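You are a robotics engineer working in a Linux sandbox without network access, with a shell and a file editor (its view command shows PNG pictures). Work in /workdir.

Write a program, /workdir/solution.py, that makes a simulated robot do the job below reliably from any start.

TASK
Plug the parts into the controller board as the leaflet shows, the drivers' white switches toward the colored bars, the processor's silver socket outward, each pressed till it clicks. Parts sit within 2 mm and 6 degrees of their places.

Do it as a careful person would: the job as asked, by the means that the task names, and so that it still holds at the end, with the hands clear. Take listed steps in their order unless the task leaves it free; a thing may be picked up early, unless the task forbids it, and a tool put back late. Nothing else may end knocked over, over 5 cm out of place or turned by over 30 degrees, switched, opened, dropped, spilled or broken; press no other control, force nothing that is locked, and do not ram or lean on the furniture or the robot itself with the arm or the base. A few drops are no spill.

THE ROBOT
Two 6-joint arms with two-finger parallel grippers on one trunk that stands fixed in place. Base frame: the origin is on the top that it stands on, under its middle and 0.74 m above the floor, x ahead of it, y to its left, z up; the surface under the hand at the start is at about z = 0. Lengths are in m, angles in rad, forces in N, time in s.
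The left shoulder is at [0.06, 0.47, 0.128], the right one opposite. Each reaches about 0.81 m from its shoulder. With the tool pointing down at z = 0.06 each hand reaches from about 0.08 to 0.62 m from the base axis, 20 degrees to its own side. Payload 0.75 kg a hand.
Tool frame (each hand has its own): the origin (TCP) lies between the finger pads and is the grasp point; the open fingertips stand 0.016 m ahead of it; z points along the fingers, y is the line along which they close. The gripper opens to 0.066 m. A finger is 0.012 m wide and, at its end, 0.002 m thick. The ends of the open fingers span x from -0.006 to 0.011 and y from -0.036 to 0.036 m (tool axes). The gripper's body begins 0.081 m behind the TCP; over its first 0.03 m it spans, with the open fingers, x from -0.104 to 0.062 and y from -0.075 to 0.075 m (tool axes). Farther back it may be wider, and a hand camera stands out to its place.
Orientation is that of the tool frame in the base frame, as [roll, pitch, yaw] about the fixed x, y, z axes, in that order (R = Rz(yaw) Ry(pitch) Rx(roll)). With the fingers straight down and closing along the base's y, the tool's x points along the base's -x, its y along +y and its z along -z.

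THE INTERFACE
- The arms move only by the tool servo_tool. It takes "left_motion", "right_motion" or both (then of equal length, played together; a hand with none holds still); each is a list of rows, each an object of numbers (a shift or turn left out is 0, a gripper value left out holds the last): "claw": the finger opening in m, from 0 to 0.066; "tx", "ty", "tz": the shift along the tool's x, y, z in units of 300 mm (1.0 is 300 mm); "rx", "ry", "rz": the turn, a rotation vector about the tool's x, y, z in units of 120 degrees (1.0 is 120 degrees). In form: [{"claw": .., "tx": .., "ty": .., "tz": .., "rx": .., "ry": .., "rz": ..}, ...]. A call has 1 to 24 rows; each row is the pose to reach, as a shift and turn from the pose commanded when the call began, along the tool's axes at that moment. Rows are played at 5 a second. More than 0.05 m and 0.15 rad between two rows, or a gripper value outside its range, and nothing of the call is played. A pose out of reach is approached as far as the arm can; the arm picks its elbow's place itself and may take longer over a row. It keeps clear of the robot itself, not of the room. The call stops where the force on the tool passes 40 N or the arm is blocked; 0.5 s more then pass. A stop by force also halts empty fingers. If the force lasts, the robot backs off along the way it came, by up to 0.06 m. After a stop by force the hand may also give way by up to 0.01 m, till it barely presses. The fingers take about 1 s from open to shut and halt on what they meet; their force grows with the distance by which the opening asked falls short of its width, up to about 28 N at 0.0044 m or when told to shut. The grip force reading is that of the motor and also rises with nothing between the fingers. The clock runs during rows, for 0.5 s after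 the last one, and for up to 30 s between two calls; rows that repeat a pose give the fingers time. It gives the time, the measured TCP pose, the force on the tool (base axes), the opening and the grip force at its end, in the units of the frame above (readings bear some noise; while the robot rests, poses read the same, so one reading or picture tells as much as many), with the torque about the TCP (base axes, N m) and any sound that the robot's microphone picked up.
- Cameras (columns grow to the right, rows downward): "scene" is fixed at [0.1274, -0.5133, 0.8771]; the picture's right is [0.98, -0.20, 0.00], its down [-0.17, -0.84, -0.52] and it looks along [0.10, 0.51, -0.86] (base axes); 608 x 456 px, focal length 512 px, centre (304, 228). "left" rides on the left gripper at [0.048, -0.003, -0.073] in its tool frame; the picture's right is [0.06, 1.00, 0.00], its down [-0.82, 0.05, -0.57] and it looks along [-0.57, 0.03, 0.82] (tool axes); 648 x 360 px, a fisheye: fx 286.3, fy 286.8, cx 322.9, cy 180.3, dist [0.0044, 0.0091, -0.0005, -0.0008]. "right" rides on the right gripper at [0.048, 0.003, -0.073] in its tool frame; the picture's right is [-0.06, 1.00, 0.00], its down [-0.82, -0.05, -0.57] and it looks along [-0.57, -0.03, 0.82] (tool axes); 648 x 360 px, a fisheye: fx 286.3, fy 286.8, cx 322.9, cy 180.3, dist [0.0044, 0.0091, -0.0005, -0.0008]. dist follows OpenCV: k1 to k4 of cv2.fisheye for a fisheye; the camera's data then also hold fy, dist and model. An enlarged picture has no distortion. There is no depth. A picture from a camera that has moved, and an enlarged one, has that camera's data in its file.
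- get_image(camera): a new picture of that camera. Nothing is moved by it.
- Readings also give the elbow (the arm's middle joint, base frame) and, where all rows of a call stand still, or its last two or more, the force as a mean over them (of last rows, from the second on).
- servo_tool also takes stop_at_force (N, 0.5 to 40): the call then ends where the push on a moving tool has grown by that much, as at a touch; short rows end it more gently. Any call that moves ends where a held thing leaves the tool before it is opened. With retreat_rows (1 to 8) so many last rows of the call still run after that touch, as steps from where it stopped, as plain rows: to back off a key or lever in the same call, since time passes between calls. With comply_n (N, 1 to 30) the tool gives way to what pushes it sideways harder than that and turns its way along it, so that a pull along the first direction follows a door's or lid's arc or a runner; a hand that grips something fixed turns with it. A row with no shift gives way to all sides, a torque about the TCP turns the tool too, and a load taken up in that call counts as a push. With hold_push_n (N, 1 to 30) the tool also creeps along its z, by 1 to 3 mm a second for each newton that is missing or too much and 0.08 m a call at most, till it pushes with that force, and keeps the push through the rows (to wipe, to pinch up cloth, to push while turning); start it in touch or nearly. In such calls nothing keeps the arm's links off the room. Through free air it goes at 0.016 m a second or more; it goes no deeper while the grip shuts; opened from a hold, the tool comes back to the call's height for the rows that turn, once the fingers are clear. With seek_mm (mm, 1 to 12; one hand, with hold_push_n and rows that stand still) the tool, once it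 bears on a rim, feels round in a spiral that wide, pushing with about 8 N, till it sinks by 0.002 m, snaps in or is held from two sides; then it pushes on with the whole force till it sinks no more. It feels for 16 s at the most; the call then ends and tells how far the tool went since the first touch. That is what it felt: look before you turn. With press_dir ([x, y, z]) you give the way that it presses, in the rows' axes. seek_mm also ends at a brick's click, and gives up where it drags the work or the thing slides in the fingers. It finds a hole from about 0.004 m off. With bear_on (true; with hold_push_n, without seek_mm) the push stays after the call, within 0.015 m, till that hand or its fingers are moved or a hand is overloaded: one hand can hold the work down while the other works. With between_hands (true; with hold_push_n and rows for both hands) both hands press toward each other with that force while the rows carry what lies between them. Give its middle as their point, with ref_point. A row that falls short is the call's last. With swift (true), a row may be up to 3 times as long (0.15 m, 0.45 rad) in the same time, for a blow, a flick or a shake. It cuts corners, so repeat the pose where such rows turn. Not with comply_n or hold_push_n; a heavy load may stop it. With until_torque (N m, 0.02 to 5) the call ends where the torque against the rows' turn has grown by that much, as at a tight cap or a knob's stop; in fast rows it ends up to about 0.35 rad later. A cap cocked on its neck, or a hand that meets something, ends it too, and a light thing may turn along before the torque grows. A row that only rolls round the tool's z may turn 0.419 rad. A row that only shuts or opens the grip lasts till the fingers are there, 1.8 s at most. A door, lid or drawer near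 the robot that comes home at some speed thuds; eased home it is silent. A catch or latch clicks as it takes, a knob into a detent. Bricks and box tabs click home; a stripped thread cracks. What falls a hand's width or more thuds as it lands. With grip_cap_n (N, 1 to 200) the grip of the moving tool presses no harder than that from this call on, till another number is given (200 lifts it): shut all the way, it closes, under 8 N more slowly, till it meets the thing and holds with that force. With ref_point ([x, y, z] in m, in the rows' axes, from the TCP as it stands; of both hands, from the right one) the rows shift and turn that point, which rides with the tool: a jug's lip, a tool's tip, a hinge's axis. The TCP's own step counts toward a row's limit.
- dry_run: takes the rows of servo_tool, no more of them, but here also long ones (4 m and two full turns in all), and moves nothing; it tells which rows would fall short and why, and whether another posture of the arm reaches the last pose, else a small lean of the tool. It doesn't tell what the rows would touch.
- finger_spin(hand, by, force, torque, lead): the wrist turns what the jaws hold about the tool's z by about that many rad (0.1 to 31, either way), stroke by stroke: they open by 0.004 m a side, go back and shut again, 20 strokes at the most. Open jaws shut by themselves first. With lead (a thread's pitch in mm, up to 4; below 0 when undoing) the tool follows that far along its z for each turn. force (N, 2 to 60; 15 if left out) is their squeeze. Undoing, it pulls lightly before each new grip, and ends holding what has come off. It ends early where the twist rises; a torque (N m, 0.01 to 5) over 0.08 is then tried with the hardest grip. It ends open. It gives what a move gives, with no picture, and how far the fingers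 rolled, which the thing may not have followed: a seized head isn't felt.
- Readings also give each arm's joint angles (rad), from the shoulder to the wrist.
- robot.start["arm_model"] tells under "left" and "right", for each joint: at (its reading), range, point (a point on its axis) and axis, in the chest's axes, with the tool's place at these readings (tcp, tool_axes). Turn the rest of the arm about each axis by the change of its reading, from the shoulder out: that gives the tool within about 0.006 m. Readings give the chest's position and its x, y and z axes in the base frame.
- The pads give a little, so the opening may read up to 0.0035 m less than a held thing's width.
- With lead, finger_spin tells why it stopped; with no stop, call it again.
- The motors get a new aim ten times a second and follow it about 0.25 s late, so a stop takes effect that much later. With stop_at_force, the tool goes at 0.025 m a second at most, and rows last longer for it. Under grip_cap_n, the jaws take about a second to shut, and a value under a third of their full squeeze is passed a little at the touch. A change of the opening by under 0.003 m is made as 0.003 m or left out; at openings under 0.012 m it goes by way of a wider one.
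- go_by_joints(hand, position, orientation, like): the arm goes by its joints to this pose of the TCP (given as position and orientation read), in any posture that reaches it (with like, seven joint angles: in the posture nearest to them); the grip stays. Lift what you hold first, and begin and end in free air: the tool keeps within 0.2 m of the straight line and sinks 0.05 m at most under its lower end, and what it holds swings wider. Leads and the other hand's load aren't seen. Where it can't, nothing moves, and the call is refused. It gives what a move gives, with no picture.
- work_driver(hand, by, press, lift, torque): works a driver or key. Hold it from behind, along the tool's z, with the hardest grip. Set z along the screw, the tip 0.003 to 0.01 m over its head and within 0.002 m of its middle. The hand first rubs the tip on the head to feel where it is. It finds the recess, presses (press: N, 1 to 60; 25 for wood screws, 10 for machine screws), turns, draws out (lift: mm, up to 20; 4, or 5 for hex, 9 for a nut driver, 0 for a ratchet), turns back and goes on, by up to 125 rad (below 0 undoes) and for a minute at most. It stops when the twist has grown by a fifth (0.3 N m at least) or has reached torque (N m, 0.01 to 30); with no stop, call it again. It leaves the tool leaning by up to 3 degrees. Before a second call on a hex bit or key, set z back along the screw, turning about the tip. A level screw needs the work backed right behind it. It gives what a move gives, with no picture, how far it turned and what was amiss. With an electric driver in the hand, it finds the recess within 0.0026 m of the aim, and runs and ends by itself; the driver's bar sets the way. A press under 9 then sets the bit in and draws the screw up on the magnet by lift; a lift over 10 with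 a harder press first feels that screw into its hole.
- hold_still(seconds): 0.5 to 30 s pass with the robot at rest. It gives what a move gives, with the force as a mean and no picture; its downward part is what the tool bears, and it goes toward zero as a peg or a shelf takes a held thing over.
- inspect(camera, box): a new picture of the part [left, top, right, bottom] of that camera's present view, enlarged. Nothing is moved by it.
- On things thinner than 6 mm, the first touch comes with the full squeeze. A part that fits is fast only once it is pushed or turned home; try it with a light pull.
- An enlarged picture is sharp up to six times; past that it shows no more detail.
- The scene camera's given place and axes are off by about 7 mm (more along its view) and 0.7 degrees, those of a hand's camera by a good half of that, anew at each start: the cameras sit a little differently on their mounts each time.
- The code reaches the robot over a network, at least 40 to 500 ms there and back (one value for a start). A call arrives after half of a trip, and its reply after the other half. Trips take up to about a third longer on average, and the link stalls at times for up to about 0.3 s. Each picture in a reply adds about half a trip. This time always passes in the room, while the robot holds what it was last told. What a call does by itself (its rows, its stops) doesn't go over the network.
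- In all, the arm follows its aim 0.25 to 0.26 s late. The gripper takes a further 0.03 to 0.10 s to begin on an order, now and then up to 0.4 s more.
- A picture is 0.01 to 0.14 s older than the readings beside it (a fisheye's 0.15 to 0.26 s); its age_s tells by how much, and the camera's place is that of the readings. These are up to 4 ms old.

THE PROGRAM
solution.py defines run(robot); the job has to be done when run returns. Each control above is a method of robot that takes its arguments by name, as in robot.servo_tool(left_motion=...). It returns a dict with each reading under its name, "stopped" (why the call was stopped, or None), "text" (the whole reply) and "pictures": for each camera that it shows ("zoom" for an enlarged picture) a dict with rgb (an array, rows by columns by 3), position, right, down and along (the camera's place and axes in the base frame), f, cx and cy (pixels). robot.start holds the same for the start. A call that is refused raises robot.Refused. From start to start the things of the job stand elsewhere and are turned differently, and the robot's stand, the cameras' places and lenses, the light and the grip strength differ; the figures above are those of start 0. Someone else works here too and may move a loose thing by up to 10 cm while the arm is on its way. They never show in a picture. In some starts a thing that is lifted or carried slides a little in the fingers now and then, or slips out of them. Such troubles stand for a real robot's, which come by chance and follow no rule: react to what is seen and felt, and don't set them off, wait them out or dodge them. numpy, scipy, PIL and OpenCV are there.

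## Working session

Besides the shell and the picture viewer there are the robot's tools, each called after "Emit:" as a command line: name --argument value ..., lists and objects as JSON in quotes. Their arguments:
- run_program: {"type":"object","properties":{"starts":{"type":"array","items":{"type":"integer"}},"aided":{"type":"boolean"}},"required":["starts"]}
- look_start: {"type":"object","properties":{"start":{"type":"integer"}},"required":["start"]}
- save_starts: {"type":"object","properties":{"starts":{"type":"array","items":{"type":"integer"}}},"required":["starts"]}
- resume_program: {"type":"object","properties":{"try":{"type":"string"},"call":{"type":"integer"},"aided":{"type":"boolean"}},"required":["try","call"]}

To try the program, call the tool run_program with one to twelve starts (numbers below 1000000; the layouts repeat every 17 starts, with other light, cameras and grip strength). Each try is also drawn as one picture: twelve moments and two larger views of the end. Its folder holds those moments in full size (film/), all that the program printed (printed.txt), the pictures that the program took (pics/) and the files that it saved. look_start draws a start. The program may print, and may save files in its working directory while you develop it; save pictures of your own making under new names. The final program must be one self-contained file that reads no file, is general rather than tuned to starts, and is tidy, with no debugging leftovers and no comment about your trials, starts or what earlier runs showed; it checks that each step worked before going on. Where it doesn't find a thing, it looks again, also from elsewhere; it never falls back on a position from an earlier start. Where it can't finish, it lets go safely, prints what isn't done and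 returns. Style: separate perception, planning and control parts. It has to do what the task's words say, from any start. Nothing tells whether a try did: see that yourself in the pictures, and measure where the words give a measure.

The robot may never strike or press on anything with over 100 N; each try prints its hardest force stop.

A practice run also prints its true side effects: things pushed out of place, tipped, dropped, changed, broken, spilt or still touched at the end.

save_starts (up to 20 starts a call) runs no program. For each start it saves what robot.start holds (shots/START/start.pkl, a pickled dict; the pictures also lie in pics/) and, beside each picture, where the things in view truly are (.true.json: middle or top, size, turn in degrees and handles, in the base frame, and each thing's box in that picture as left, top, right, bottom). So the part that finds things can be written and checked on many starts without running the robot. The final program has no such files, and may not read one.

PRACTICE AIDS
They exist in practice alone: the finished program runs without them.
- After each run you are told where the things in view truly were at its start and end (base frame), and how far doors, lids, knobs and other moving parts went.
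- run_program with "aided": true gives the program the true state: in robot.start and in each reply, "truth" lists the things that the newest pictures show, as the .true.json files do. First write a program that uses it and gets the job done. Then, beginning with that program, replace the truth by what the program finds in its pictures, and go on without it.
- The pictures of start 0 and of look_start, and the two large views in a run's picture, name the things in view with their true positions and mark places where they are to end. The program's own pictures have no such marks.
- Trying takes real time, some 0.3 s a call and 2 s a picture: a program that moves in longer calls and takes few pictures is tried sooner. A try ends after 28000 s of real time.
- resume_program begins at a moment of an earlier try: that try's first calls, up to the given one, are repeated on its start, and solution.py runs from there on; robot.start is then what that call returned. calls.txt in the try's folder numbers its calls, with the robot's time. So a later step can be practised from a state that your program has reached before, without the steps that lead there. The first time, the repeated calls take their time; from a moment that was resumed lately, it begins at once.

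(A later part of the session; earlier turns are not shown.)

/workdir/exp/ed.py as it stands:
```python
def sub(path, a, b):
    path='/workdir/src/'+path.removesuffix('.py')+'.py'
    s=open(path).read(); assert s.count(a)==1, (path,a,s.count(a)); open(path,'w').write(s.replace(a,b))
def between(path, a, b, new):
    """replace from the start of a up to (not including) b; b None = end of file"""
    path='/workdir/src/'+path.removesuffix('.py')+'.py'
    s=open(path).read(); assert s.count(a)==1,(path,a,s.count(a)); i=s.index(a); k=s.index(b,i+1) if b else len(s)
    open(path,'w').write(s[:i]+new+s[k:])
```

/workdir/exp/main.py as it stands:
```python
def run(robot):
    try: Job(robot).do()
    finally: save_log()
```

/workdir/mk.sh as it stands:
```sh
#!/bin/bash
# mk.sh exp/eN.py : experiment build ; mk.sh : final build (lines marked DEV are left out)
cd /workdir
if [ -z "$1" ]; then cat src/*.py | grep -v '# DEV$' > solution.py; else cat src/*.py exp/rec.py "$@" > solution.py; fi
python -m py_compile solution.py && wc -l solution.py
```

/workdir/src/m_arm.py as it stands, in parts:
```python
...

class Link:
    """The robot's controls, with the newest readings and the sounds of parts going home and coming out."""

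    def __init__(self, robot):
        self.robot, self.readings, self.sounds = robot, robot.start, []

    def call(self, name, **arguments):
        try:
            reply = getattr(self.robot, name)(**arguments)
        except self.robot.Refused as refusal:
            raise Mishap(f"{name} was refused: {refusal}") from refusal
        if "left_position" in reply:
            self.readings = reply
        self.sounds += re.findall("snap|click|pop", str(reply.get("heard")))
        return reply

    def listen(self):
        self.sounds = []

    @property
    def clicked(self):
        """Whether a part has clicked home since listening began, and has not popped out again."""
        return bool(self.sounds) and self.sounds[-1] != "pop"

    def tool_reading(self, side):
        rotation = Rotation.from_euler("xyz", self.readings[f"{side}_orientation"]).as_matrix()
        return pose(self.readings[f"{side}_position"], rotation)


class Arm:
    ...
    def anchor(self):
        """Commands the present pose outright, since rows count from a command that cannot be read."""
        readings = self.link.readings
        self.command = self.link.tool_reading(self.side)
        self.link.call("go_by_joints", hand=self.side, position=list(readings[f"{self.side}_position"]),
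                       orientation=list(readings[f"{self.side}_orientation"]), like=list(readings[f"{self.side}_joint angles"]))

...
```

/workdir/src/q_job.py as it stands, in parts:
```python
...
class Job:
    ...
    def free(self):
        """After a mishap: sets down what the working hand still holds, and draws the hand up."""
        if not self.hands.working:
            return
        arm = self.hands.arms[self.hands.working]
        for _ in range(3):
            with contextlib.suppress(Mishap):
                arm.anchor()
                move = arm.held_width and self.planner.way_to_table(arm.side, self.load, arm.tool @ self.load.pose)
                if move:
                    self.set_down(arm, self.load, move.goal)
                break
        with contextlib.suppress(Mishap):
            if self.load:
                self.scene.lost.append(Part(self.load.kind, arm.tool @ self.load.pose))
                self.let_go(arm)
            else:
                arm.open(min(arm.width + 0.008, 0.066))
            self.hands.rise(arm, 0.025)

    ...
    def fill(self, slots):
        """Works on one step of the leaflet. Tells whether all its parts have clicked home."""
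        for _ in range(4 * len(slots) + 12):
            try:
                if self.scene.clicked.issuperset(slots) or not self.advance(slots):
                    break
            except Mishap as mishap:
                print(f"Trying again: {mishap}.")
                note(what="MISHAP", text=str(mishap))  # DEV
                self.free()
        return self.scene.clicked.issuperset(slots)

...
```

```bash
cd /workdir; cat src/f_calib.py src/h_chain.py; head -30 src/c_models.py | head -12; python -m pyflakes --version 2>&1 | head -1
```

```text
# ======================================================================================
# Perception: where the hands and their cameras truly are
# ======================================================================================

def carried(steps, lever):
    """Shifts and turns (columns) about one point, restated for a point that lies `lever` away."""
    return np.vstack([steps[:3] + np.cross(steps[3:].T, lever).T, steps[3:]])


def turned_twice(rotation):
    return np.kron(np.eye(2), rotation)


@dataclass
class Sighting:
    side: str
    angles: np.ndarray
    fit: Fit
    target: str               # "fingers" or "board"


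class Calibration:
    """Solves for each arm's joint offsets and camera mount, and for the board's place, from all sightings."""

    OFFSET_SIGMA = np.array([0.6, 0.8, 1.0, 3, 3, 3]) * DEG
    MOUNT_SIGMA = np.r_[np.full(3, 5 * MM), np.full(3, 0.4 * DEG)]
    ARM_NOISE = np.r_[np.full(3, 0.7 * MM), np.full(3, 0.2 * DEG)]
    PLANAR = [0, 1, 5]

    def __init__(self, chains, mounts):
        self.chains, self.stated_mounts, self.mounts = chains, mounts, dict(mounts)
        self.offsets = {side: np.zeros(6) for side in chains}
        self.columns = {side: slice(12 * n, 12 * n + 12) for n, side in enumerate(chains)}
        self.board, self.sightings = None, []
        self._solve()

    def tool(self, side, angles):
        return self.chains[side].forward(angles + self.offsets[side])

    def camera(self, side, angles):
        return self.tool(side, angles) @ self.mounts[side]

    def angles_for(self, side, tool):
        """What the joints have to read for the tool to be truly at this pose."""
        return self.chains[side].angles(tool) - self.offsets[side]

    def _slopes(self, side, angles, point, on_board):
        """How a thing seen at this point moves with the unknowns, less the board's own motion."""
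        tool = self.tool(side, angles)
        slopes = np.zeros((6, 27))
        slopes[:, self.columns[side]] = np.hstack([
            carried(self.chains[side].jacobian(angles + self.offsets[side]), point - tool[:3, 3]),
            carried(turned_twice(tool[:3, :3]), point - apply(tool, self.mounts[side][:3, 3]))])
        if on_board:
            slopes[self.PLANAR, [24, 25, 26]] = -1
        return slopes

    def spread(self, side, angles, point, on_board=False):
        """The covariance, in the camera's axes, of where a thing known to be at this point will show."""
        slopes = turned_twice(self.camera(side, angles)[:3, :3].T) @ self._slopes(side, angles, point, on_board)
        return slopes @ self.covariance @ slopes.T + np.diag((2 * self.ARM_NOISE) ** 2)

    def surprise(self, side, angles, fit):
        """The squared distance, in standard deviations, of a sighting of the board from what was expected."""
        miss, slopes, noise = self._equations(Sighting(side, angles, fit, "board"))
        return miss @ np.linalg.solve(slopes @ self.covariance @ slopes.T + noise, miss)

    def board_sightings(self, side):
        return sum(sighting.side == side and sighting.target == "board" for sighting in self.sightings)

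    def learn(self, side, angles, fit, target):
        self.sightings.append(Sighting(side, angles, fit, target))
        for _ in range(2 if len(self.sightings) < 20 else 1):
            self._solve()

    def move_board(self, board):
        """Takes note that the board has been moved, as if it had lain there in all sightings so far."""
        for sighting in self.sightings:
            if sighting.target == "board":
                camera = self.camera(sighting.side, sighting.angles)
                sighting.fit.pose = inverse(camera) @ board @ inverse(self.board) @ camera @ sighting.fit.pose
        self.board = board

    def _equations(self, sighting):
        side, target = sighting.side, sighting.target
        noise = np.linalg.inv(sighting.fit.information + stiffness(1, 3))
        if target == "fingers":
            mount = self.mounts[side]
            seen, axes = mount @ sighting.fit.pose, turned_twice(mount[:3, :3])
            slopes = np.zeros((6, 27))
            slopes[:, self.columns[side]][:, 6:] = carried(np.eye(6), seen[:3, 3] - mount[:3, 3])
            floor = np.r_[np.full(3, 0.1 * MM), np.full(3, 0.5 * DEG)]
            return step_between(seen, np.eye(4)), slopes, axes @ noise @ axes.T + np.diag(floor ** 2)
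        camera = self.camera(side, sighting.angles)
        seen, axes = camera @ sighting.fit.pose, turned_twice(camera[:3, :3])
        return (step_between(seen, self.board), self._slopes(side, sighting.angles, seen[:3, 3], True),
                axes @ noise @ axes.T + np.diag(self.ARM_NOISE ** 2))

    def _solve(self):
        weights = 1 / np.r_[np.tile(np.r_[self.OFFSET_SIGMA, self.MOUNT_SIGMA], 2), 0.05, 0.05, 0.2] ** 2
        normal, push = np.diag(weights), np.zeros(27)
        for side, columns in self.columns.items():
            push[columns] = weights[columns] * np.r_[-self.offsets[side], step_between(self.mounts[side], self.stated_mounts[side])]
        for sighting in self.sightings:
            miss, slopes, noise = self._equations(sighting)
            trust = np.linalg.inv(noise)
            trust /= np.sqrt(1 + miss @ trust @ miss / 25) if len(self.sightings) > 8 else 1
            normal += slopes.T @ trust @ slopes
            push += slopes.T @ trust @ miss
        self.covariance = np.linalg.inv(normal)
        step = self.covariance @ push
        for side, columns in self.columns.items():
            self.offsets[side] = self.offsets[side] + step[columns][:6]
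            self.mounts[side] = nudged(self.mounts[side], step[columns][6:])
        if self.board is not None:
            self.board = nudged(self.board, np.r_[step[24:26], 0, 0, 0, step[26]])


# ======================================================================================
# Planning: the arm's kinematics
# ======================================================================================

POINTING_DOWN = np.diag([-1.0, 1, -1])


class Chain:
    """An arm by its angles: azimuth, upper arm's rise, elbow's bend, forearm roll, wrist pitch, hand roll."""

    FLANGE = np.array([[0, 0, 1.0], [0, 1, 0], [-1, 0, 0]])
    LOW = np.array([-2.9, 0.2, 0.2, -1.7, 0.25, -2.98])
    HIGH = np.array([2.9, 2.6, 2.8, 1.7, 2.14, 2.98])

    def __init__(self, model, chest):
        points = np.array(model["point"]) + chest
        self.shoulder = points[1]
        self.upper = np.linalg.norm(points[3] - points[1])
        self.fore = np.linalg.norm(points[5] - points[3])
        self.hand = np.linalg.norm(np.array(model["tcp"]) + chest - points[5])

    def forward(self, angles):
        upper = about_z(angles[0]) @ about_y(-angles[1])
        fore = upper @ about_y(angles[2])
        hand = fore @ about_x(angles[3]) @ about_y(angles[4]) @ about_x(angles[5])
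        tip = self.shoulder + self.upper * upper[:, 0] + self.fore * fore[:, 0] + self.hand * hand[:, 0]
        return pose(tip, hand @ self.FLANGE)

    def angles(self, tool):
        """The angles for a pose. Beyond the arm's reach the elbow's bend comes out below zero."""
        wrist = tool[:3, 3] - self.hand * tool[:3, 2] - self.shoulder
        span = np.linalg.norm(wrist)
        cosine = (span ** 2 - self.upper ** 2 - self.fore ** 2) / (2 * self.upper * self.fore)
        bend = np.arccos(max(cosine, -1)) if cosine <= 1 else -np.arccosh(cosine)
        rise = np.arcsin(wrist[2] / span) + np.arctan2(self.fore * np.sin(bend), self.upper + self.fore * np.cos(bend))
        hand = (about_z(heading(wrist)) @ about_y(bend - rise)).T @ tool[:3, :3] @ self.FLANGE.T
        return np.array([heading(wrist), rise, bend, np.arctan2(hand[1, 0], -hand[2, 0]),
                         np.arccos(np.clip(hand[0, 0], -1, 1)), np.arctan2(hand[0, 1], hand[0, 2])])

    def room(self, angles):
        """How far the joint nearest to a limit is from it."""
        return min(np.min(angles - self.LOW), np.min(self.HIGH - angles))

    def jacobian(self, angles):
        here = self.forward(angles)
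        return np.stack([step_between(here, self.forward(angles + step)) for step in np.eye(6) * 1e-5], axis=1) / 1e-5


def pin_rows(count, half_gap, along_x):
    """Two header strips with their pins, under a small circuit board."""
    boxes = []
    for side in (-half_gap, half_gap):
        parts = [("black", 0, (6, 8.5), 2.54 * count, 2.5)] + [("brass", at, (0, 6), 0.8, 0.8) for at in row(count, 2.54)]
        for colour, at, z, length, width in parts:
            boxes.append(box(colour, at, side, z, length, width) if along_x else box(colour, side, at, z, width, length))
    return boxes


python3.13: No module named pyflakes
```

```bash
cd /workdir/exp; cat > /tmp/x.py <<'E'
from ed import *
sub('q_job','''            except Mishap as mishap:
                print(f"Trying again: {mishap}.")''','''            except SETBACKS as mishap:
                print(f"Trying again: {mishap}.")''')
sub('q_job','''        except Mishap as mishap:
            print(f"Stopped: {mishap}.")''','''        except SETBACKS as mishap:
            print(f"Stopped: {mishap}.")''')
sub('q_job','''            with contextlib.suppress(Mishap):
                arm.anchor()''','''            with contextlib.suppress(*SETBACKS):
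                arm.anchor()''')
sub('m_arm','''class Link:''','''SETBACKS = (Mishap, np.linalg.LinAlgError, cv2.error)      # the latter come of a picture that makes no sense


class Link:''')
E
PYTHONPATH=.:$PYTHONPATH python /tmp/x.py; cd ..; ./mk.sh exp/main.py; df -h /workdir | tail -1
```

```text
2499 solution.py
/dev/vda        252G   12G   70G  14% /
```

Emit:
run_program --starts '[456,457,458,459,460,461,462,463,464,465,466,467]' --aided true

```text
start 456: the program ran to its end; ended at 1064 s after 494 calls; force stops 0; side effects: none; picture: runs/032_start456/film.png
truly, at the start (base frame, m): blue stepper driver middle [0.471, 0.045, 0.014], turned -107.0 degrees; green terminal block middle [0.373, -0.321, 0.011], turned -33.0 degrees; blue stepper driver middle [0.493, 0.313, 0.014], turned 130.0 degrees; green terminal block middle [0.327, -0.17, 0.011], turned -108.0 degrees; blue stepper driver middle [0.324, 0.289, 0.014], turned -57.0 degrees; green terminal block middle [0.506, -0.218, 0.011], turned -54.0 degrees; gold stepper driver middle [0.22, 0.174, 0.011], turned 6.0 degrees; green terminal block middle [0.128, 0.059, 0.011], turned 161.0 degrees; gold stepper driver middle [0.086, 0.194, 0.011], turned -75.0 degrees; green terminal block middle [0.463, -0.184, 0.011], turned -23.0 degrees; gold stepper driver middle [0.309, 0.37, 0.011], turned -163.0 degrees; green terminal block middle [0.406, -0.236, 0.011], turned 0.0 degrees; red processor module middle [0.405, 0.31, 0.012], turned -49.0 degrees; black relay middle [0.083, 0.072, 0.018], turned 0.0 degrees; red fuse middle [0.263, -0.094, 0.004], turned 80.0 degrees; yellow fuse middle [0.354, -0.234, 0.002], turned -147.0 degrees
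truly, at the end (base frame, m): blue stepper driver middle [0.343, 0.081, 0.028], turned -90.0 degrees; green terminal block middle [0.393, 0.039, 0.025], turned -90.0 degrees; blue stepper driver middle [0.343, 0.165, 0.028], turned -90.0 degrees; green terminal block middle [0.393, -0.003, 0.025], turned 90.0 degrees; blue stepper driver middle [0.343, 0.123, 0.028], turned -90.0 degrees; green terminal block middle [0.393, 0.123, 0.025], turned 90.0 degrees; gold stepper driver middle [0.343, 0.039, 0.026], turned -90.0 degrees; green terminal block middle [0.393, 0.165, 0.025], turned -90.0 degrees; gold stepper driver middle [0.343, -0.003, 0.026], turned -90.0 degrees; green terminal block middle [0.393, 0.081, 0.025], turned 90.0 degrees; gold stepper driver middle [0.343, -0.045, 0.026], turned -89.0 degrees; green terminal block middle [0.393, -0.045, 0.025], turned -90.0 degrees; red processor module middle [0.287, 0.14, 0.027], turned -90.0 degrees; black relay middle [0.287, -0.04, 0.032], turned -90.0 degrees; red fuse middle [0.287, 0.06, 0.024], turned 90.0 degrees; yellow fuse middle [0.287, 0.016, 0.024], turned 90.0 degrees
All parts are plugged in and have clicked.

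start 457: the program ran to its end; ended at 1131 s after 550 calls; force stops 0; side effects: none; picture: runs/032_start457/film.png
truly, at the start (base frame, m): blue stepper driver middle [0.467, 0.037, 0.014], turned 47.0 degrees; green terminal block middle [0.235, -0.028, 0.011], turned -85.0 degrees; blue stepper driver middle [0.398, 0.336, 0.014], turned -15.0 degrees; green terminal block middle [0.447, -0.011, 0.011], turned -89.0 degrees; blue stepper driver middle [0.398, 0.481, 0.014], turned 159.0 degrees; green terminal block middle [0.38, -0.132, 0.011], turned -93.0 degrees; gold stepper driver middle [0.472, 0.11, 0.011], turned -143.0 degrees; green terminal block middle [0.529, -0.251, 0.011], turned -176.0 degrees; gold stepper driver middle [0.415, 0.275, 0.011], turned 150.0 degrees; green terminal block middle [0.131, -0.056, 0.011], turned -171.0 degrees; gold stepper driver middle [0.192, 0.374, 0.011], turned -158.0 degrees; green terminal block middle [0.213, -0.186, 0.011], turned 19.0 degrees; red processor module middle [0.108, 0.057, 0.012], turned 150.0 degrees; black relay middle [0.362, -0.263, 0.018], turned 35.0 degrees; red fuse middle [0.305, 0.218, 0.003], turned -124.0 degrees; yellow fuse middle [0.182, 0.142, 0.002], turned -10.0 degrees
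truly, at the end (base frame, m): blue stepper driver middle [0.343, 0.081, 0.028], turned -90.0 degrees; green terminal block middle [0.393, 0.165, 0.025], turned 90.0 degrees; blue stepper driver middle [0.343, 0.165, 0.028], turned -90.0 degrees; green terminal block middle [0.393, 0.081, 0.025], turned -90.0 degrees; blue stepper driver middle [0.343, 0.123, 0.028], turned -90.0 degrees; green terminal block middle [0.393, -0.003, 0.025], turned 90.0 degrees; gold stepper driver middle [0.343, -0.003, 0.026], turned -90.0 degrees; green terminal block middle [0.393, 0.123, 0.025], turned 90.0 degrees; gold stepper driver middle [0.343, 0.039, 0.026], turned -90.0 degrees; green terminal block middle [0.393, -0.045, 0.025], turned 90.0 degrees; gold stepper driver middle [0.343, -0.045, 0.026], turned -90.0 degrees; green terminal block middle [0.393, 0.039, 0.025], turned -90.0 degrees; red processor module middle [0.287, 0.14, 0.027], turned -90.0 degrees; black relay middle [0.287, -0.04, 0.032], turned 90.0 degrees; red fuse middle [0.287, 0.061, 0.024], turned 90.0 degrees; yellow fuse middle [0.287, 0.016, 0.024], turned 90.0 degrees
Trying again: the terminal block was not gripped.
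Trying again: the terminal block was not gripped.
All parts are plugged in and have clicked.

start 458: the program ran to its end; ended at 1128 s after 522 calls; force stops 0; side effects: none; picture: runs/032_start458/film.png
truly, at the start (base frame, m): blue stepper driver middle [0.147, 0.101, 0.014], turned 122.0 degrees; green terminal block middle [0.329, -0.165, 0.011], turned 78.0 degrees; blue stepper driver middle [0.243, 0.319, 0.014], turned -179.0 degrees; green terminal block middle [0.255, -0.197, 0.011], turned 94.0 degrees; blue stepper driver middle [0.433, 0.342, 0.014], turned 18.0 degrees; green terminal block middle [0.255, -0.16, 0.011], turned -90.0 degrees; gold stepper driver middle [0.322, 0.29, 0.011], turned -160.0 degrees; green terminal block middle [0.472, 0.095, 0.011], turned -129.0 degrees; gold stepper driver middle [0.139, 0.211, 0.011], turned 85.0 degrees; green terminal block middle [0.24, -0.259, 0.011], turned -51.0 degrees; gold stepper driver middle [0.465, -0.016, 0.011], turned -14.0 degrees; green terminal block middle [0.237, -0.03, 0.011], turned 91.0 degrees; red processor module middle [0.094, 0.021, 0.012], turned -97.0 degrees; black relay middle [0.214, 0.171, 0.018], turned -31.0 degrees; red fuse middle [0.493, -0.227, 0.002], turned 167.0 degrees; yellow fuse middle [0.471, -0.129, 0.002], turned -151.0 degrees
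truly, at the end (base frame, m): blue stepper driver middle [0.343, 0.123, 0.028], turned -90.0 degrees; green terminal block middle [0.393, -0.045, 0.025], turned -90.0 degrees; blue stepper driver middle [0.343, 0.081, 0.028], turned -90.0 degrees; green terminal block middle [0.393, 0.039, 0.025], turned -90.0 degrees; blue stepper driver middle [0.343, 0.165, 0.028], turned -90.0 degrees; green terminal block middle [0.393, -0.003, 0.025], turned 90.0 degrees; gold stepper driver middle [0.343, 0.039, 0.026], turned -90.0 degrees; green terminal block middle [0.393, 0.123, 0.025], turned -90.0 degrees; gold stepper driver middle [0.343, -0.003, 0.026], turned -90.0 degrees; green terminal block middle [0.393, 0.081, 0.025], turned 90.0 degrees; gold stepper driver middle [0.343, -0.045, 0.026], turned -90.0 degrees; green terminal block middle [0.393, 0.165, 0.025], turned 90.0 degrees; red processor module middle [0.287, 0.14, 0.027], turned -90.0 degrees; black relay middle [0.287, -0.04, 0.032], turned -90.0 degrees; red fuse middle [0.287, 0.06, 0.024], turned 90.0 degrees; yellow fuse middle [0.287, 0.016, 0.024], turned 90.0 degrees
Trying again: the red fuse slipped out of the fingers.
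All parts are plugged in and have clicked.

start 459: the program ran to its end; ended at 1284 s after 593 calls; force stops 0; side effects: none; picture: runs/032_start459/film.png
truly, at the start (base frame, m): blue stepper driver middle [0.177, 0.037, 0.014], turned -37.0 degrees; green terminal block middle [0.13, -0.011, 0.011], turned 89.0 degrees; blue stepper driver middle [0.312, 0.229, 0.014], turned 87.0 degrees; green terminal block middle [0.482, -0.233, 0.011], turned -138.0 degrees; blue stepper driver middle [0.23, 0.151, 0.014], turned -18.0 degrees; green terminal block middle [0.151, -0.248, 0.011], turned 167.0 degrees; gold stepper driver middle [0.425, 0.333, 0.011], turned 132.0 degrees; green terminal block middle [0.534, -0.211, 0.011], turned -41.0 degrees; gold stepper driver middle [0.118, 0.126, 0.011], turned -174.0 degrees; green terminal block middle [0.531, -0.007, 0.011], turned -9.0 degrees; gold stepper driver middle [0.52, 0.06, 0.011], turned 157.0 degrees; green terminal block middle [0.292, -0.286, 0.011], turned 90.0 degrees; black relay middle [0.472, -0.281, 0.018], turned -96.0 degrees; red fuse middle [0.408, 0.165, 0.002], turned 14.0 degrees; yellow fuse middle [0.505, -0.129, 0.002], turned 49.0 degrees; fuse stand middle [0.245, -0.1, 0.006], turned -90.0 degrees
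truly, at the end (base frame, m): blue stepper driver middle [0.393, 0.065, 0.028], turned -90.0 degrees; green terminal block middle [0.443, -0.145, 0.025], turned -90.0 degrees; blue stepper driver middle [0.393, -0.019, 0.029], turned -90.0 degrees; green terminal block middle [0.443, -0.061, 0.025], turned 90.0 degrees; blue stepper driver middle [0.393, 0.023, 0.029], turned -90.0 degrees; green terminal block middle [0.443, -0.019, 0.025], turned 90.0 degrees; gold stepper driver middle [0.393, -0.103, 0.026], turned -90.0 degrees; green terminal block middle [0.443, 0.023, 0.025], turned 90.0 degrees; gold stepper driver middle [0.393, -0.145, 0.026], turned -90.0 degrees; green terminal block middle [0.443, 0.065, 0.025], turned -90.0 degrees; gold stepper driver middle [0.393, -0.061, 0.026], turned -90.0 degrees; green terminal block middle [0.443, -0.103, 0.025], turned -90.0 degrees; red processor module middle [0.337, 0.04, 0.027], turned -90.0 degrees; black relay middle [0.337, -0.14, 0.032], turned 90.0 degrees; red fuse middle [0.337, -0.04, 0.024], turned 90.0 degrees; yellow fuse middle [0.337, -0.084, 0.024], turned 90.0 degrees
All parts are plugged in and have clicked.

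start 460: the program ran to its end; ended at 1200 s after 522 calls; force stops 0; side effects: none; picture: runs/032_start460/film.png
truly, at the start (base frame, m): blue stepper driver middle [0.552, 0.285, 0.014], turned 62.0 degrees; green terminal block middle [0.138, -0.176, 0.011], turned -37.0 degrees; blue stepper driver middle [0.217, 0.282, 0.014], turned 104.0 degrees; green terminal block middle [0.504, -0.119, 0.011], turned -42.0 degrees; blue stepper driver middle [0.412, 0.183, 0.014], turned 7.0 degrees; green terminal block middle [0.245, -0.012, 0.011], turned 111.0 degrees; gold stepper driver middle [0.36, 0.201, 0.011], turned 76.0 degrees; green terminal block middle [0.272, -0.295, 0.011], turned -102.0 degrees; gold stepper driver middle [0.255, 0.139, 0.011], turned 83.0 degrees; green terminal block middle [0.344, -0.334, 0.011], turned -117.0 degrees; gold stepper driver middle [0.125, 0.07, 0.011], turned 153.0 degrees; green terminal block middle [0.357, -0.239, 0.011], turned -170.0 degrees; red processor module middle [0.263, 0.049, 0.012], turned 13.0 degrees; black relay middle [0.258, -0.201, 0.018], turned 66.0 degrees; red fuse middle [0.566, -0.293, 0.002], turned 31.0 degrees; yellow fuse middle [0.117, -0.107, 0.002], turned -142.0 degrees
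truly, at the end (base frame, m): blue stepper driver middle [0.393, -0.019, 0.028], turned -90.0 degrees; green terminal block middle [0.443, -0.061, 0.025], turned 90.0 degrees; blue stepper driver middle [0.393, 0.023, 0.028], turned -90.0 degrees; green terminal block middle [0.443, 0.023, 0.025], turned 90.0 degrees; blue stepper driver middle [0.393, 0.065, 0.029], turned -90.0 degrees; green terminal block middle [0.443, 0.065, 0.025], turned -90.0 degrees; gold stepper driver middle [0.393, -0.145, 0.026], turned -90.0 degrees; green terminal block middle [0.443, -0.019, 0.025], turned 90.0 degrees; gold stepper driver middle [0.393, -0.061, 0.026], turned -90.0 degrees; green terminal block middle [0.443, -0.103, 0.025], turned 90.0 degrees; gold stepper driver middle [0.393, -0.103, 0.026], turned -90.0 degrees; green terminal block middle [0.443, -0.145, 0.025], turned 90.0 degrees; red processor module middle [0.337, 0.04, 0.027], turned -90.0 degrees; black relay middle [0.337, -0.14, 0.032], turned 90.0 degrees; red fuse middle [0.337, -0.04, 0.024], turned 90.0 degrees; yellow fuse middle [0.337, -0.084, 0.024], turned 90.0 degrees
All parts are plugged in and have clicked.

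start 461: the program ran to its end; ended at 1027 s after 483 calls; force stops 0; side effects: none; picture: runs/032_start461/film.png
truly, at the start (base frame, m): blue stepper driver middle [0.475, 0.295, 0.014], turned -124.0 degrees; green terminal block middle [0.364, -0.186, 0.011], turned -124.0 degrees; blue stepper driver middle [0.545, 0.357, 0.014], turned -21.0 degrees; green terminal block middle [0.46, -0.085, 0.011], turned -120.0 degrees; blue stepper driver middle [0.098, 0.064, 0.014], turned -60.0 degrees; green terminal block middle [0.149, -0.206, 0.011], turned -41.0 degrees; gold stepper driver middle [0.408, 0.279, 0.011], turned -66.0 degrees; green terminal block middle [0.357, -0.231, 0.011], turned 98.0 degrees; gold stepper driver middle [0.341, 0.314, 0.011], turned -29.0 degrees; green terminal block middle [0.57, -0.257, 0.011], turned 159.0 degrees; gold stepper driver middle [0.198, 0.108, 0.011], turned -103.0 degrees; green terminal block middle [0.526, -0.265, 0.011], turned -119.0 degrees; red processor module middle [0.169, 0.293, 0.012], turned 88.0 degrees; black relay middle [0.267, -0.23, 0.018], turned 171.0 degrees; red fuse middle [0.129, -0.038, 0.002], turned 102.0 degrees; yellow fuse middle [0.23, 0.227, 0.002], turned 54.0 degrees
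truly, at the end (base frame, m): blue stepper driver middle [0.343, 0.031, 0.028], turned -90.0 degrees; green terminal block middle [0.393, -0.095, 0.025], turned 90.0 degrees; blue stepper driver middle [0.343, 0.073, 0.028], turned -90.0 degrees; green terminal block middle [0.393, 0.073, 0.025], turned -90.0 degrees; blue stepper driver middle [0.343, 0.115, 0.028], turned -90.0 degrees; green terminal block middle [0.393, -0.011, 0.025], turned 90.0 degrees; gold stepper driver middle [0.343, -0.011, 0.026], turned -90.0 degrees; green terminal block middle [0.393, -0.053, 0.025], turned -90.0 degrees; gold stepper driver middle [0.343, -0.053, 0.026], turned -90.0 degrees; green terminal block middle [0.393, 0.115, 0.025], turned -90.0 degrees; gold stepper driver middle [0.343, -0.095, 0.026], turned -90.0 degrees; green terminal block middle [0.393, 0.031, 0.025], turned -90.0 degrees; red processor module middle [0.287, 0.09, 0.027], turned -90.0 degrees; black relay middle [0.287, -0.09, 0.032], turned -90.0 degrees; red fuse middle [0.287, 0.01, 0.024], turned 90.0 degrees; yellow fuse middle [0.287, -0.033, 0.024], turned 90.0 degrees
All parts are plugged in and have clicked.

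start 462: the program ran to its end; ended at 1197 s after 588 calls; force stops 0; side effects: none; picture: runs/032_start462/film.png
truly, at the start (base frame, m): blue stepper driver middle [0.245, 0.325, 0.014], turned 49.0 degrees; green terminal block middle [0.452, -0.217, 0.011], turned -72.0 degrees; blue stepper driver middle [0.217, 0.257, 0.014], turned 159.0 degrees; green terminal block middle [0.445, -0.111, 0.011], turned -170.0 degrees; blue stepper driver middle [0.416, 0.281, 0.014], turned -48.0 degrees; green terminal block middle [0.27, 0.13, 0.011], turned -78.0 degrees; gold stepper driver middle [0.196, 0.19, 0.011], turned -97.0 degrees; green terminal block middle [0.36, -0.154, 0.011], turned -179.0 degrees; gold stepper driver middle [0.318, 0.292, 0.011], turned -25.0 degrees; green terminal block middle [0.402, -0.259, 0.011], turned -142.0 degrees; gold stepper driver middle [0.475, 0.318, 0.011], turned 178.0 degrees; green terminal block middle [0.217, -0.122, 0.011], turned 65.0 degrees; red processor module middle [0.135, -0.042, 0.012], turned -161.0 degrees; black relay middle [0.302, -0.194, 0.018], turned -118.0 degrees; red fuse middle [0.27, -0.121, 0.002], turned -68.0 degrees; yellow fuse middle [0.169, 0.083, 0.002], turned 115.0 degrees
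truly, at the end (base frame, m): blue stepper driver middle [0.393, 0.081, 0.029], turned -90.0 degrees; green terminal block middle [0.443, 0.039, 0.025], turned -90.0 degrees; blue stepper driver middle [0.393, 0.123, 0.029], turned -90.0 degrees; green terminal block middle [0.443, 0.081, 0.025], turned -90.0 degrees; blue stepper driver middle [0.393, 0.165, 0.029], turned -90.0 degrees; green terminal block middle [0.443, 0.165, 0.025], turned 90.0 degrees; gold stepper driver middle [0.393, -0.045, 0.026], turned -90.0 degrees; green terminal block middle [0.443, -0.003, 0.025], turned -90.0 degrees; gold stepper driver middle [0.393, -0.003, 0.026], turned -90.0 degrees; green terminal block middle [0.443, -0.045, 0.025], turned 90.0 degrees; gold stepper driver middle [0.393, 0.039, 0.026], turned -90.0 degrees; green terminal block middle [0.443, 0.123, 0.025], turned 90.0 degrees; red processor module middle [0.337, 0.14, 0.027], turned -90.0 degrees; black relay middle [0.337, -0.04, 0.032], turned 90.0 degrees; red fuse middle [0.337, 0.061, 0.024], turned -90.0 degrees; yellow fuse middle [0.337, 0.016, 0.024], turned 90.0 degrees
Trying again: the red fuse slipped out of the fingers.
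Trying again: the red fuse slipped out of the fingers.
Trying again: the red fuse was not gripped.
All parts are plugged in and have clicked.

start 463: the program ran to its end; ended at 1176 s after 521 calls; force stops 0; side effects: none; picture: runs/032_start463/film.png
truly, at the start (base frame, m): blue stepper driver middle [0.271, 0.252, 0.014], turned -106.0 degrees; green terminal block middle [0.434, -0.153, 0.011], turned -67.0 degrees; blue stepper driver middle [0.425, 0.279, 0.014], turned 131.0 degrees; green terminal block middle [0.187, -0.255, 0.011], turned -114.0 degrees; blue stepper driver middle [0.095, 0.18, 0.014], turned 47.0 degrees; green terminal block middle [0.089, -0.093, 0.011], turned -136.0 degrees; gold stepper driver middle [0.101, 0.1, 0.011], turned 120.0 degrees; green terminal block middle [0.083, -0.313, 0.011], turned 23.0 degrees; gold stepper driver middle [0.162, 0.126, 0.011], turned -110.0 degrees; green terminal block middle [0.253, -0.29, 0.011], turned 136.0 degrees; gold stepper driver middle [0.309, 0.378, 0.011], turned 178.0 degrees; green terminal block middle [0.344, -0.288, 0.011], turned -167.0 degrees; red processor module middle [0.343, 0.231, 0.012], turned -70.0 degrees; black relay middle [0.419, -0.087, 0.018], turned 6.0 degrees; red fuse middle [0.422, 0.043, 0.002], turned -124.0 degrees; yellow fuse middle [0.157, -0.133, 0.002], turned 63.0 degrees
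truly, at the end (base frame, m): blue stepper driver middle [0.293, 0.073, 0.029], turned -90.0 degrees; green terminal block middle [0.343, 0.073, 0.025], turned 90.0 degrees; blue stepper driver middle [0.293, 0.115, 0.028], turned -90.0 degrees; green terminal block middle [0.343, 0.031, 0.025], turned 90.0 degrees; blue stepper driver middle [0.293, 0.031, 0.029], turned -90.0 degrees; green terminal block middle [0.343, -0.095, 0.025], turned -90.0 degrees; gold stepper driver middle [0.293, -0.011, 0.026], turned -90.0 degrees; green terminal block middle [0.343, 0.115, 0.025], turned -90.0 degrees; gold stepper driver middle [0.293, -0.053, 0.026], turned -90.0 degrees; green terminal block middle [0.343, -0.011, 0.025], turned -89.0 degrees; gold stepper driver middle [0.293, -0.095, 0.026], turned -90.0 degrees; green terminal block middle [0.343, -0.053, 0.025], turned -90.0 degrees; red processor module middle [0.237, 0.09, 0.027], turned -90.0 degrees; black relay middle [0.237, -0.09, 0.032], turned -90.0 degrees; red fuse middle [0.237, 0.01, 0.024], turned -90.0 degrees; yellow fuse middle [0.237, -0.035, 0.024], turned -89.0 degrees
All parts are plugged in and have clicked.

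start 464: the program ran to its end; ended at 1230 s after 550 calls; force stops 0; side effects: none; picture: runs/032_start464/film.png
truly, at the start (base frame, m): blue stepper driver middle [0.507, -0.164, 0.014], turned 75.0 degrees; green terminal block middle [0.56, -0.365, 0.011], turned -123.0 degrees; blue stepper driver middle [0.384, 0.11, 0.014], turned -78.0 degrees; green terminal block middle [0.292, -0.32, 0.011], turned -56.0 degrees; blue stepper driver middle [0.521, 0.031, 0.014], turned 161.0 degrees; green terminal block middle [0.301, -0.494, 0.011], turned 30.0 degrees; gold stepper driver middle [0.256, 0.201, 0.011], turned -95.0 degrees; green terminal block middle [0.184, -0.334, 0.011], turned 106.0 degrees; gold stepper driver middle [0.246, 0.121, 0.011], turned 122.0 degrees; green terminal block middle [0.638, -0.362, 0.011], turned -67.0 degrees; gold stepper driver middle [0.089, 0.022, 0.011], turned 34.0 degrees; green terminal block middle [0.198, -0.208, 0.011], turned 66.0 degrees; red processor module middle [0.318, 0.123, 0.012], turned -16.0 degrees; black relay middle [0.207, 0.023, 0.018], turned -68.0 degrees; red fuse middle [0.243, -0.268, 0.002], turned 39.0 degrees; yellow fuse middle [0.493, -0.272, 0.002], turned 154.0 degrees
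truly, at the end (base frame, m): blue stepper driver middle [0.393, -0.069, 0.028], turned -90.0 degrees; green terminal block middle [0.443, -0.069, 0.025], turned -90.0 degrees; blue stepper driver middle [0.393, 0.015, 0.028], turned -90.0 degrees; green terminal block middle [0.443, -0.153, 0.025], turned -90.0 degrees; blue stepper driver middle [0.393, -0.027, 0.029], turned -90.0 degrees; green terminal block middle [0.443, -0.111, 0.025], turned -90.0 degrees; gold stepper driver middle [0.393, -0.153, 0.026], turned -90.0 degrees; green terminal block middle [0.443, -0.027, 0.025], turned -90.0 degrees; gold stepper driver middle [0.393, -0.195, 0.026], turned -90.0 degrees; green terminal block middle [0.443, 0.015, 0.025], turned -90.0 degrees; gold stepper driver middle [0.393, -0.111, 0.026], turned -90.0 degrees; green terminal block middle [0.443, -0.195, 0.025], turned -90.0 degrees; red processor module middle [0.337, -0.01, 0.027], turned -90.0 degrees; black relay middle [0.337, -0.19, 0.032], turned 90.0 degrees; red fuse middle [0.337, -0.09, 0.024], turned 90.0 degrees; yellow fuse middle [0.337, -0.133, 0.024], turned 90.0 degrees
All parts are plugged in and have clicked.

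start 465: the program ran to its end; ended at 1060 s after 487 calls; force stops 0; side effects: none; picture: runs/032_start465/film.png
truly, at the start (base frame, m): blue stepper driver middle [0.107, 0.132, 0.014], turned 103.0 degrees; green terminal block middle [0.096, -0.3, 0.011], turned -27.0 degrees; blue stepper driver middle [0.361, 0.236, 0.014], turned 87.0 degrees; green terminal block middle [0.38, -0.216, 0.011], turned -156.0 degrees; blue stepper driver middle [0.1, 0.026, 0.014], turned -145.0 degrees; green terminal block middle [0.239, -0.19, 0.011], turned 89.0 degrees; gold stepper driver middle [0.16, 0.209, 0.011], turned 171.0 degrees; green terminal block middle [0.477, 0.057, 0.011], turned 67.0 degrees; gold stepper driver middle [0.427, 0.213, 0.011], turned 20.0 degrees; green terminal block middle [0.089, -0.168, 0.011], turned -120.0 degrees; gold stepper driver middle [0.41, 0.365, 0.011], turned 147.0 degrees; green terminal block middle [0.139, -0.254, 0.011], turned 75.0 degrees; red processor module middle [0.272, 0.238, 0.012], turned 169.0 degrees; black relay middle [0.176, 0.078, 0.018], turned -113.0 degrees; red fuse middle [0.232, 0.196, 0.002], turned -78.0 degrees; yellow fuse middle [0.323, -0.196, 0.002], turned -106.0 degrees
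truly, at the end (base frame, m): blue stepper driver middle [0.343, 0.073, 0.028], turned -90.0 degrees; green terminal block middle [0.393, 0.073, 0.025], turned 90.0 degrees; blue stepper driver middle [0.343, 0.115, 0.029], turned -90.0 degrees; green terminal block middle [0.393, -0.095, 0.025], turned -90.0 degrees; blue stepper driver middle [0.343, 0.031, 0.029], turned -90.0 degrees; green terminal block middle [0.393, -0.053, 0.025], turned -90.0 degrees; gold stepper driver middle [0.343, -0.095, 0.026], turned -90.0 degrees; green terminal block middle [0.393, 0.115, 0.025], turned 90.0 degrees; gold stepper driver middle [0.343, -0.011, 0.026], turned -90.0 degrees; green terminal block middle [0.393, -0.011, 0.025], turned 90.0 degrees; gold stepper driver middle [0.343, -0.053, 0.026], turned -90.0 degrees; green terminal block middle [0.393, 0.031, 0.025], turned -90.0 degrees; red processor module middle [0.287, 0.09, 0.027], turned -90.0 degrees; black relay middle [0.288, -0.09, 0.032], turned 90.0 degrees; red fuse middle [0.287, 0.011, 0.024], turned 90.0 degrees; yellow fuse middle [0.287, -0.034, 0.024], turned 90.0 degrees
All parts are plugged in and have clicked.

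start 466: the program ran to its end; ended at 1106 s after 515 calls; force stops 0; side effects: none; picture: runs/032_start466/film.png
truly, at the start (base frame, m): blue stepper driver middle [0.409, 0.263, 0.014], turned 15.0 degrees; green terminal block middle [0.124, -0.081, 0.011], turned 51.0 degrees; blue stepper driver middle [0.176, 0.105, 0.014], turned 110.0 degrees; green terminal block middle [0.236, -0.134, 0.011], turned -108.0 degrees; blue stepper driver middle [0.102, 0.211, 0.014], turned -20.0 degrees; green terminal block middle [0.358, -0.171, 0.011], turned 71.0 degrees; gold stepper driver middle [0.484, 0.349, 0.011], turned -82.0 degrees; green terminal block middle [0.481, -0.02, 0.011], turned 84.0 degrees; gold stepper driver middle [0.397, 0.362, 0.011], turned -151.0 degrees; green terminal block middle [0.171, -0.127, 0.011], turned 149.0 degrees; gold stepper driver middle [0.18, 0.232, 0.011], turned -10.0 degrees; green terminal block middle [0.482, -0.144, 0.011], turned 16.0 degrees; red processor module middle [0.289, 0.296, 0.012], turned 87.0 degrees; black relay middle [0.308, -0.193, 0.018], turned 8.0 degrees; red fuse middle [0.486, 0.102, 0.002], turned -97.0 degrees; yellow fuse middle [0.444, 0.075, 0.002], turned -1.0 degrees
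truly, at the end (base frame, m): blue stepper driver middle [0.343, 0.081, 0.029], turned -90.0 degrees; green terminal block middle [0.393, 0.165, 0.025], turned -90.0 degrees; blue stepper driver middle [0.343, 0.165, 0.028], turned -90.0 degrees; green terminal block middle [0.393, -0.003, 0.025], turned 90.0 degrees; blue stepper driver middle [0.343, 0.123, 0.028], turned -90.0 degrees; green terminal block middle [0.393, -0.045, 0.025], turned -90.0 degrees; gold stepper driver middle [0.343, -0.045, 0.026], turned -90.0 degrees; green terminal block middle [0.393, 0.123, 0.025], turned -90.0 degrees; gold stepper driver middle [0.343, 0.039, 0.026], turned -90.0 degrees; green terminal block middle [0.393, 0.039, 0.025], turned -90.0 degrees; gold stepper driver middle [0.343, -0.003, 0.026], turned -90.0 degrees; green terminal block middle [0.393, 0.081, 0.025], turned 90.0 degrees; red processor module middle [0.287, 0.14, 0.027], turned -90.0 degrees; black relay middle [0.287, -0.04, 0.032], turned 90.0 degrees; red fuse middle [0.287, 0.06, 0.024], turned 90.0 degrees; yellow fuse middle [0.287, 0.017, 0.024], turned 90.0 degrees
All parts are plugged in and have clicked.

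start 467: the program ran to its end; ended at 1094 s after 501 calls; force stops 0; side effects: none; picture: runs/032_start467/film.png
truly, at the start (base frame, m): blue stepper driver middle [0.529, 0.115, 0.014], turned -171.0 degrees; green terminal block middle [0.374, -0.352, 0.011], turned 37.0 degrees; blue stepper driver middle [0.29, 0.271, 0.014], turned -139.0 degrees; green terminal block middle [0.635, -0.284, 0.011], turned -11.0 degrees; blue stepper driver middle [0.195, 0.357, 0.014], turned 159.0 degrees; green terminal block middle [0.25, -0.257, 0.011], turned -171.0 degrees; gold stepper driver middle [0.482, 0.288, 0.011], turned -2.0 degrees; green terminal block middle [0.34, -0.214, 0.011], turned -87.0 degrees; gold stepper driver middle [0.267, 0.191, 0.011], turned -35.0 degrees; green terminal block middle [0.266, 0.1, 0.011], turned -130.0 degrees; gold stepper driver middle [0.326, 0.207, 0.011], turned -114.0 degrees; green terminal block middle [0.491, -0.182, 0.011], turned -106.0 degrees; red processor module middle [0.394, 0.316, 0.012], turned -54.0 degrees; black relay middle [0.47, -0.253, 0.018], turned -65.0 degrees; red fuse middle [0.429, -0.181, 0.002], turned 137.0 degrees; yellow fuse middle [0.248, -0.146, 0.002], turned 120.0 degrees
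truly, at the end (base frame, m): blue stepper driver middle [0.393, 0.031, 0.029], turned -90.0 degrees; green terminal block middle [0.443, -0.053, 0.025], turned -90.0 degrees; blue stepper driver middle [0.393, 0.115, 0.029], turned -90.0 degrees; green terminal block middle [0.443, 0.073, 0.025], turned 90.0 degrees; blue stepper driver middle [0.393, 0.073, 0.028], turned -90.0 degrees; green terminal block middle [0.443, -0.011, 0.025], turned 90.0 degrees; gold stepper driver middle [0.393, -0.011, 0.026], turned -90.0 degrees; green terminal block middle [0.443, -0.095, 0.025], turned 90.0 degrees; gold stepper driver middle [0.393, -0.053, 0.026], turned -90.0 degrees; green terminal block middle [0.443, 0.115, 0.025], turned 90.0 degrees; gold stepper driver middle [0.393, -0.095, 0.026], turned -90.0 degrees; green terminal block middle [0.443, 0.031, 0.025], turned -90.0 degrees; red processor module middle [0.337, 0.091, 0.027], turned -90.0 degrees; black relay middle [0.337, -0.09, 0.032], turned 90.0 degrees; red fuse middle [0.337, 0.01, 0.024], turned 90.0 degrees; yellow fuse middle [0.337, -0.034, 0.024], turned 90.0 degrees
All parts are plugged in and have clicked.
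```

```bash
cd /workdir && ls && cat mk.sh && wc -l src/*.py && grep -c "# DEV" src/*.py
```

```text
__pycache__
exp
mk.sh
mont.py
old
pics
runs
shots
solution.py
src
start0
tmp
#!/bin/bash
# mk.sh exp/eN.py : experiment build ; mk.sh : final build (lines marked DEV are left out)
cd /workdir
if [ -z "$1" ]; then cat src/*.py | grep -v '# DEV$' > solution.py; else cat src/*.py exp/rec.py "$@" > solution.py; fi
python -m py_compile solution.py && wc -l solution.py
   107 src/a_geom.py
   136 src/b_shape.py
   173 src/c_models.py
   169 src/d_fit.py
   111 src/e_match.py
   118 src/f_calib.py
   331 src/g_scene.py
    48 src/h_chain.py
   186 src/i_room.py
   275 src/j_plan.py
   194 src/m_arm.py
   139 src/n_eyes.py
    50 src/o_hands.py
   124 src/p_plug.py
   301 src/q_job.py
  2462 total
src/a_geom.py:0
src/b_shape.py:0
src/c_models.py:0
src/d_fit.py:0
src/e_match.py:0
src/f_calib.py:0
src/g_scene.py:0
src/h_chain.py:0
src/i_room.py:0
src/j_plan.py:0
src/m_arm.py:0
src/n_eyes.py:5
src/o_hands.py:0
src/p_plug.py:6
src/q_job.py:10
```

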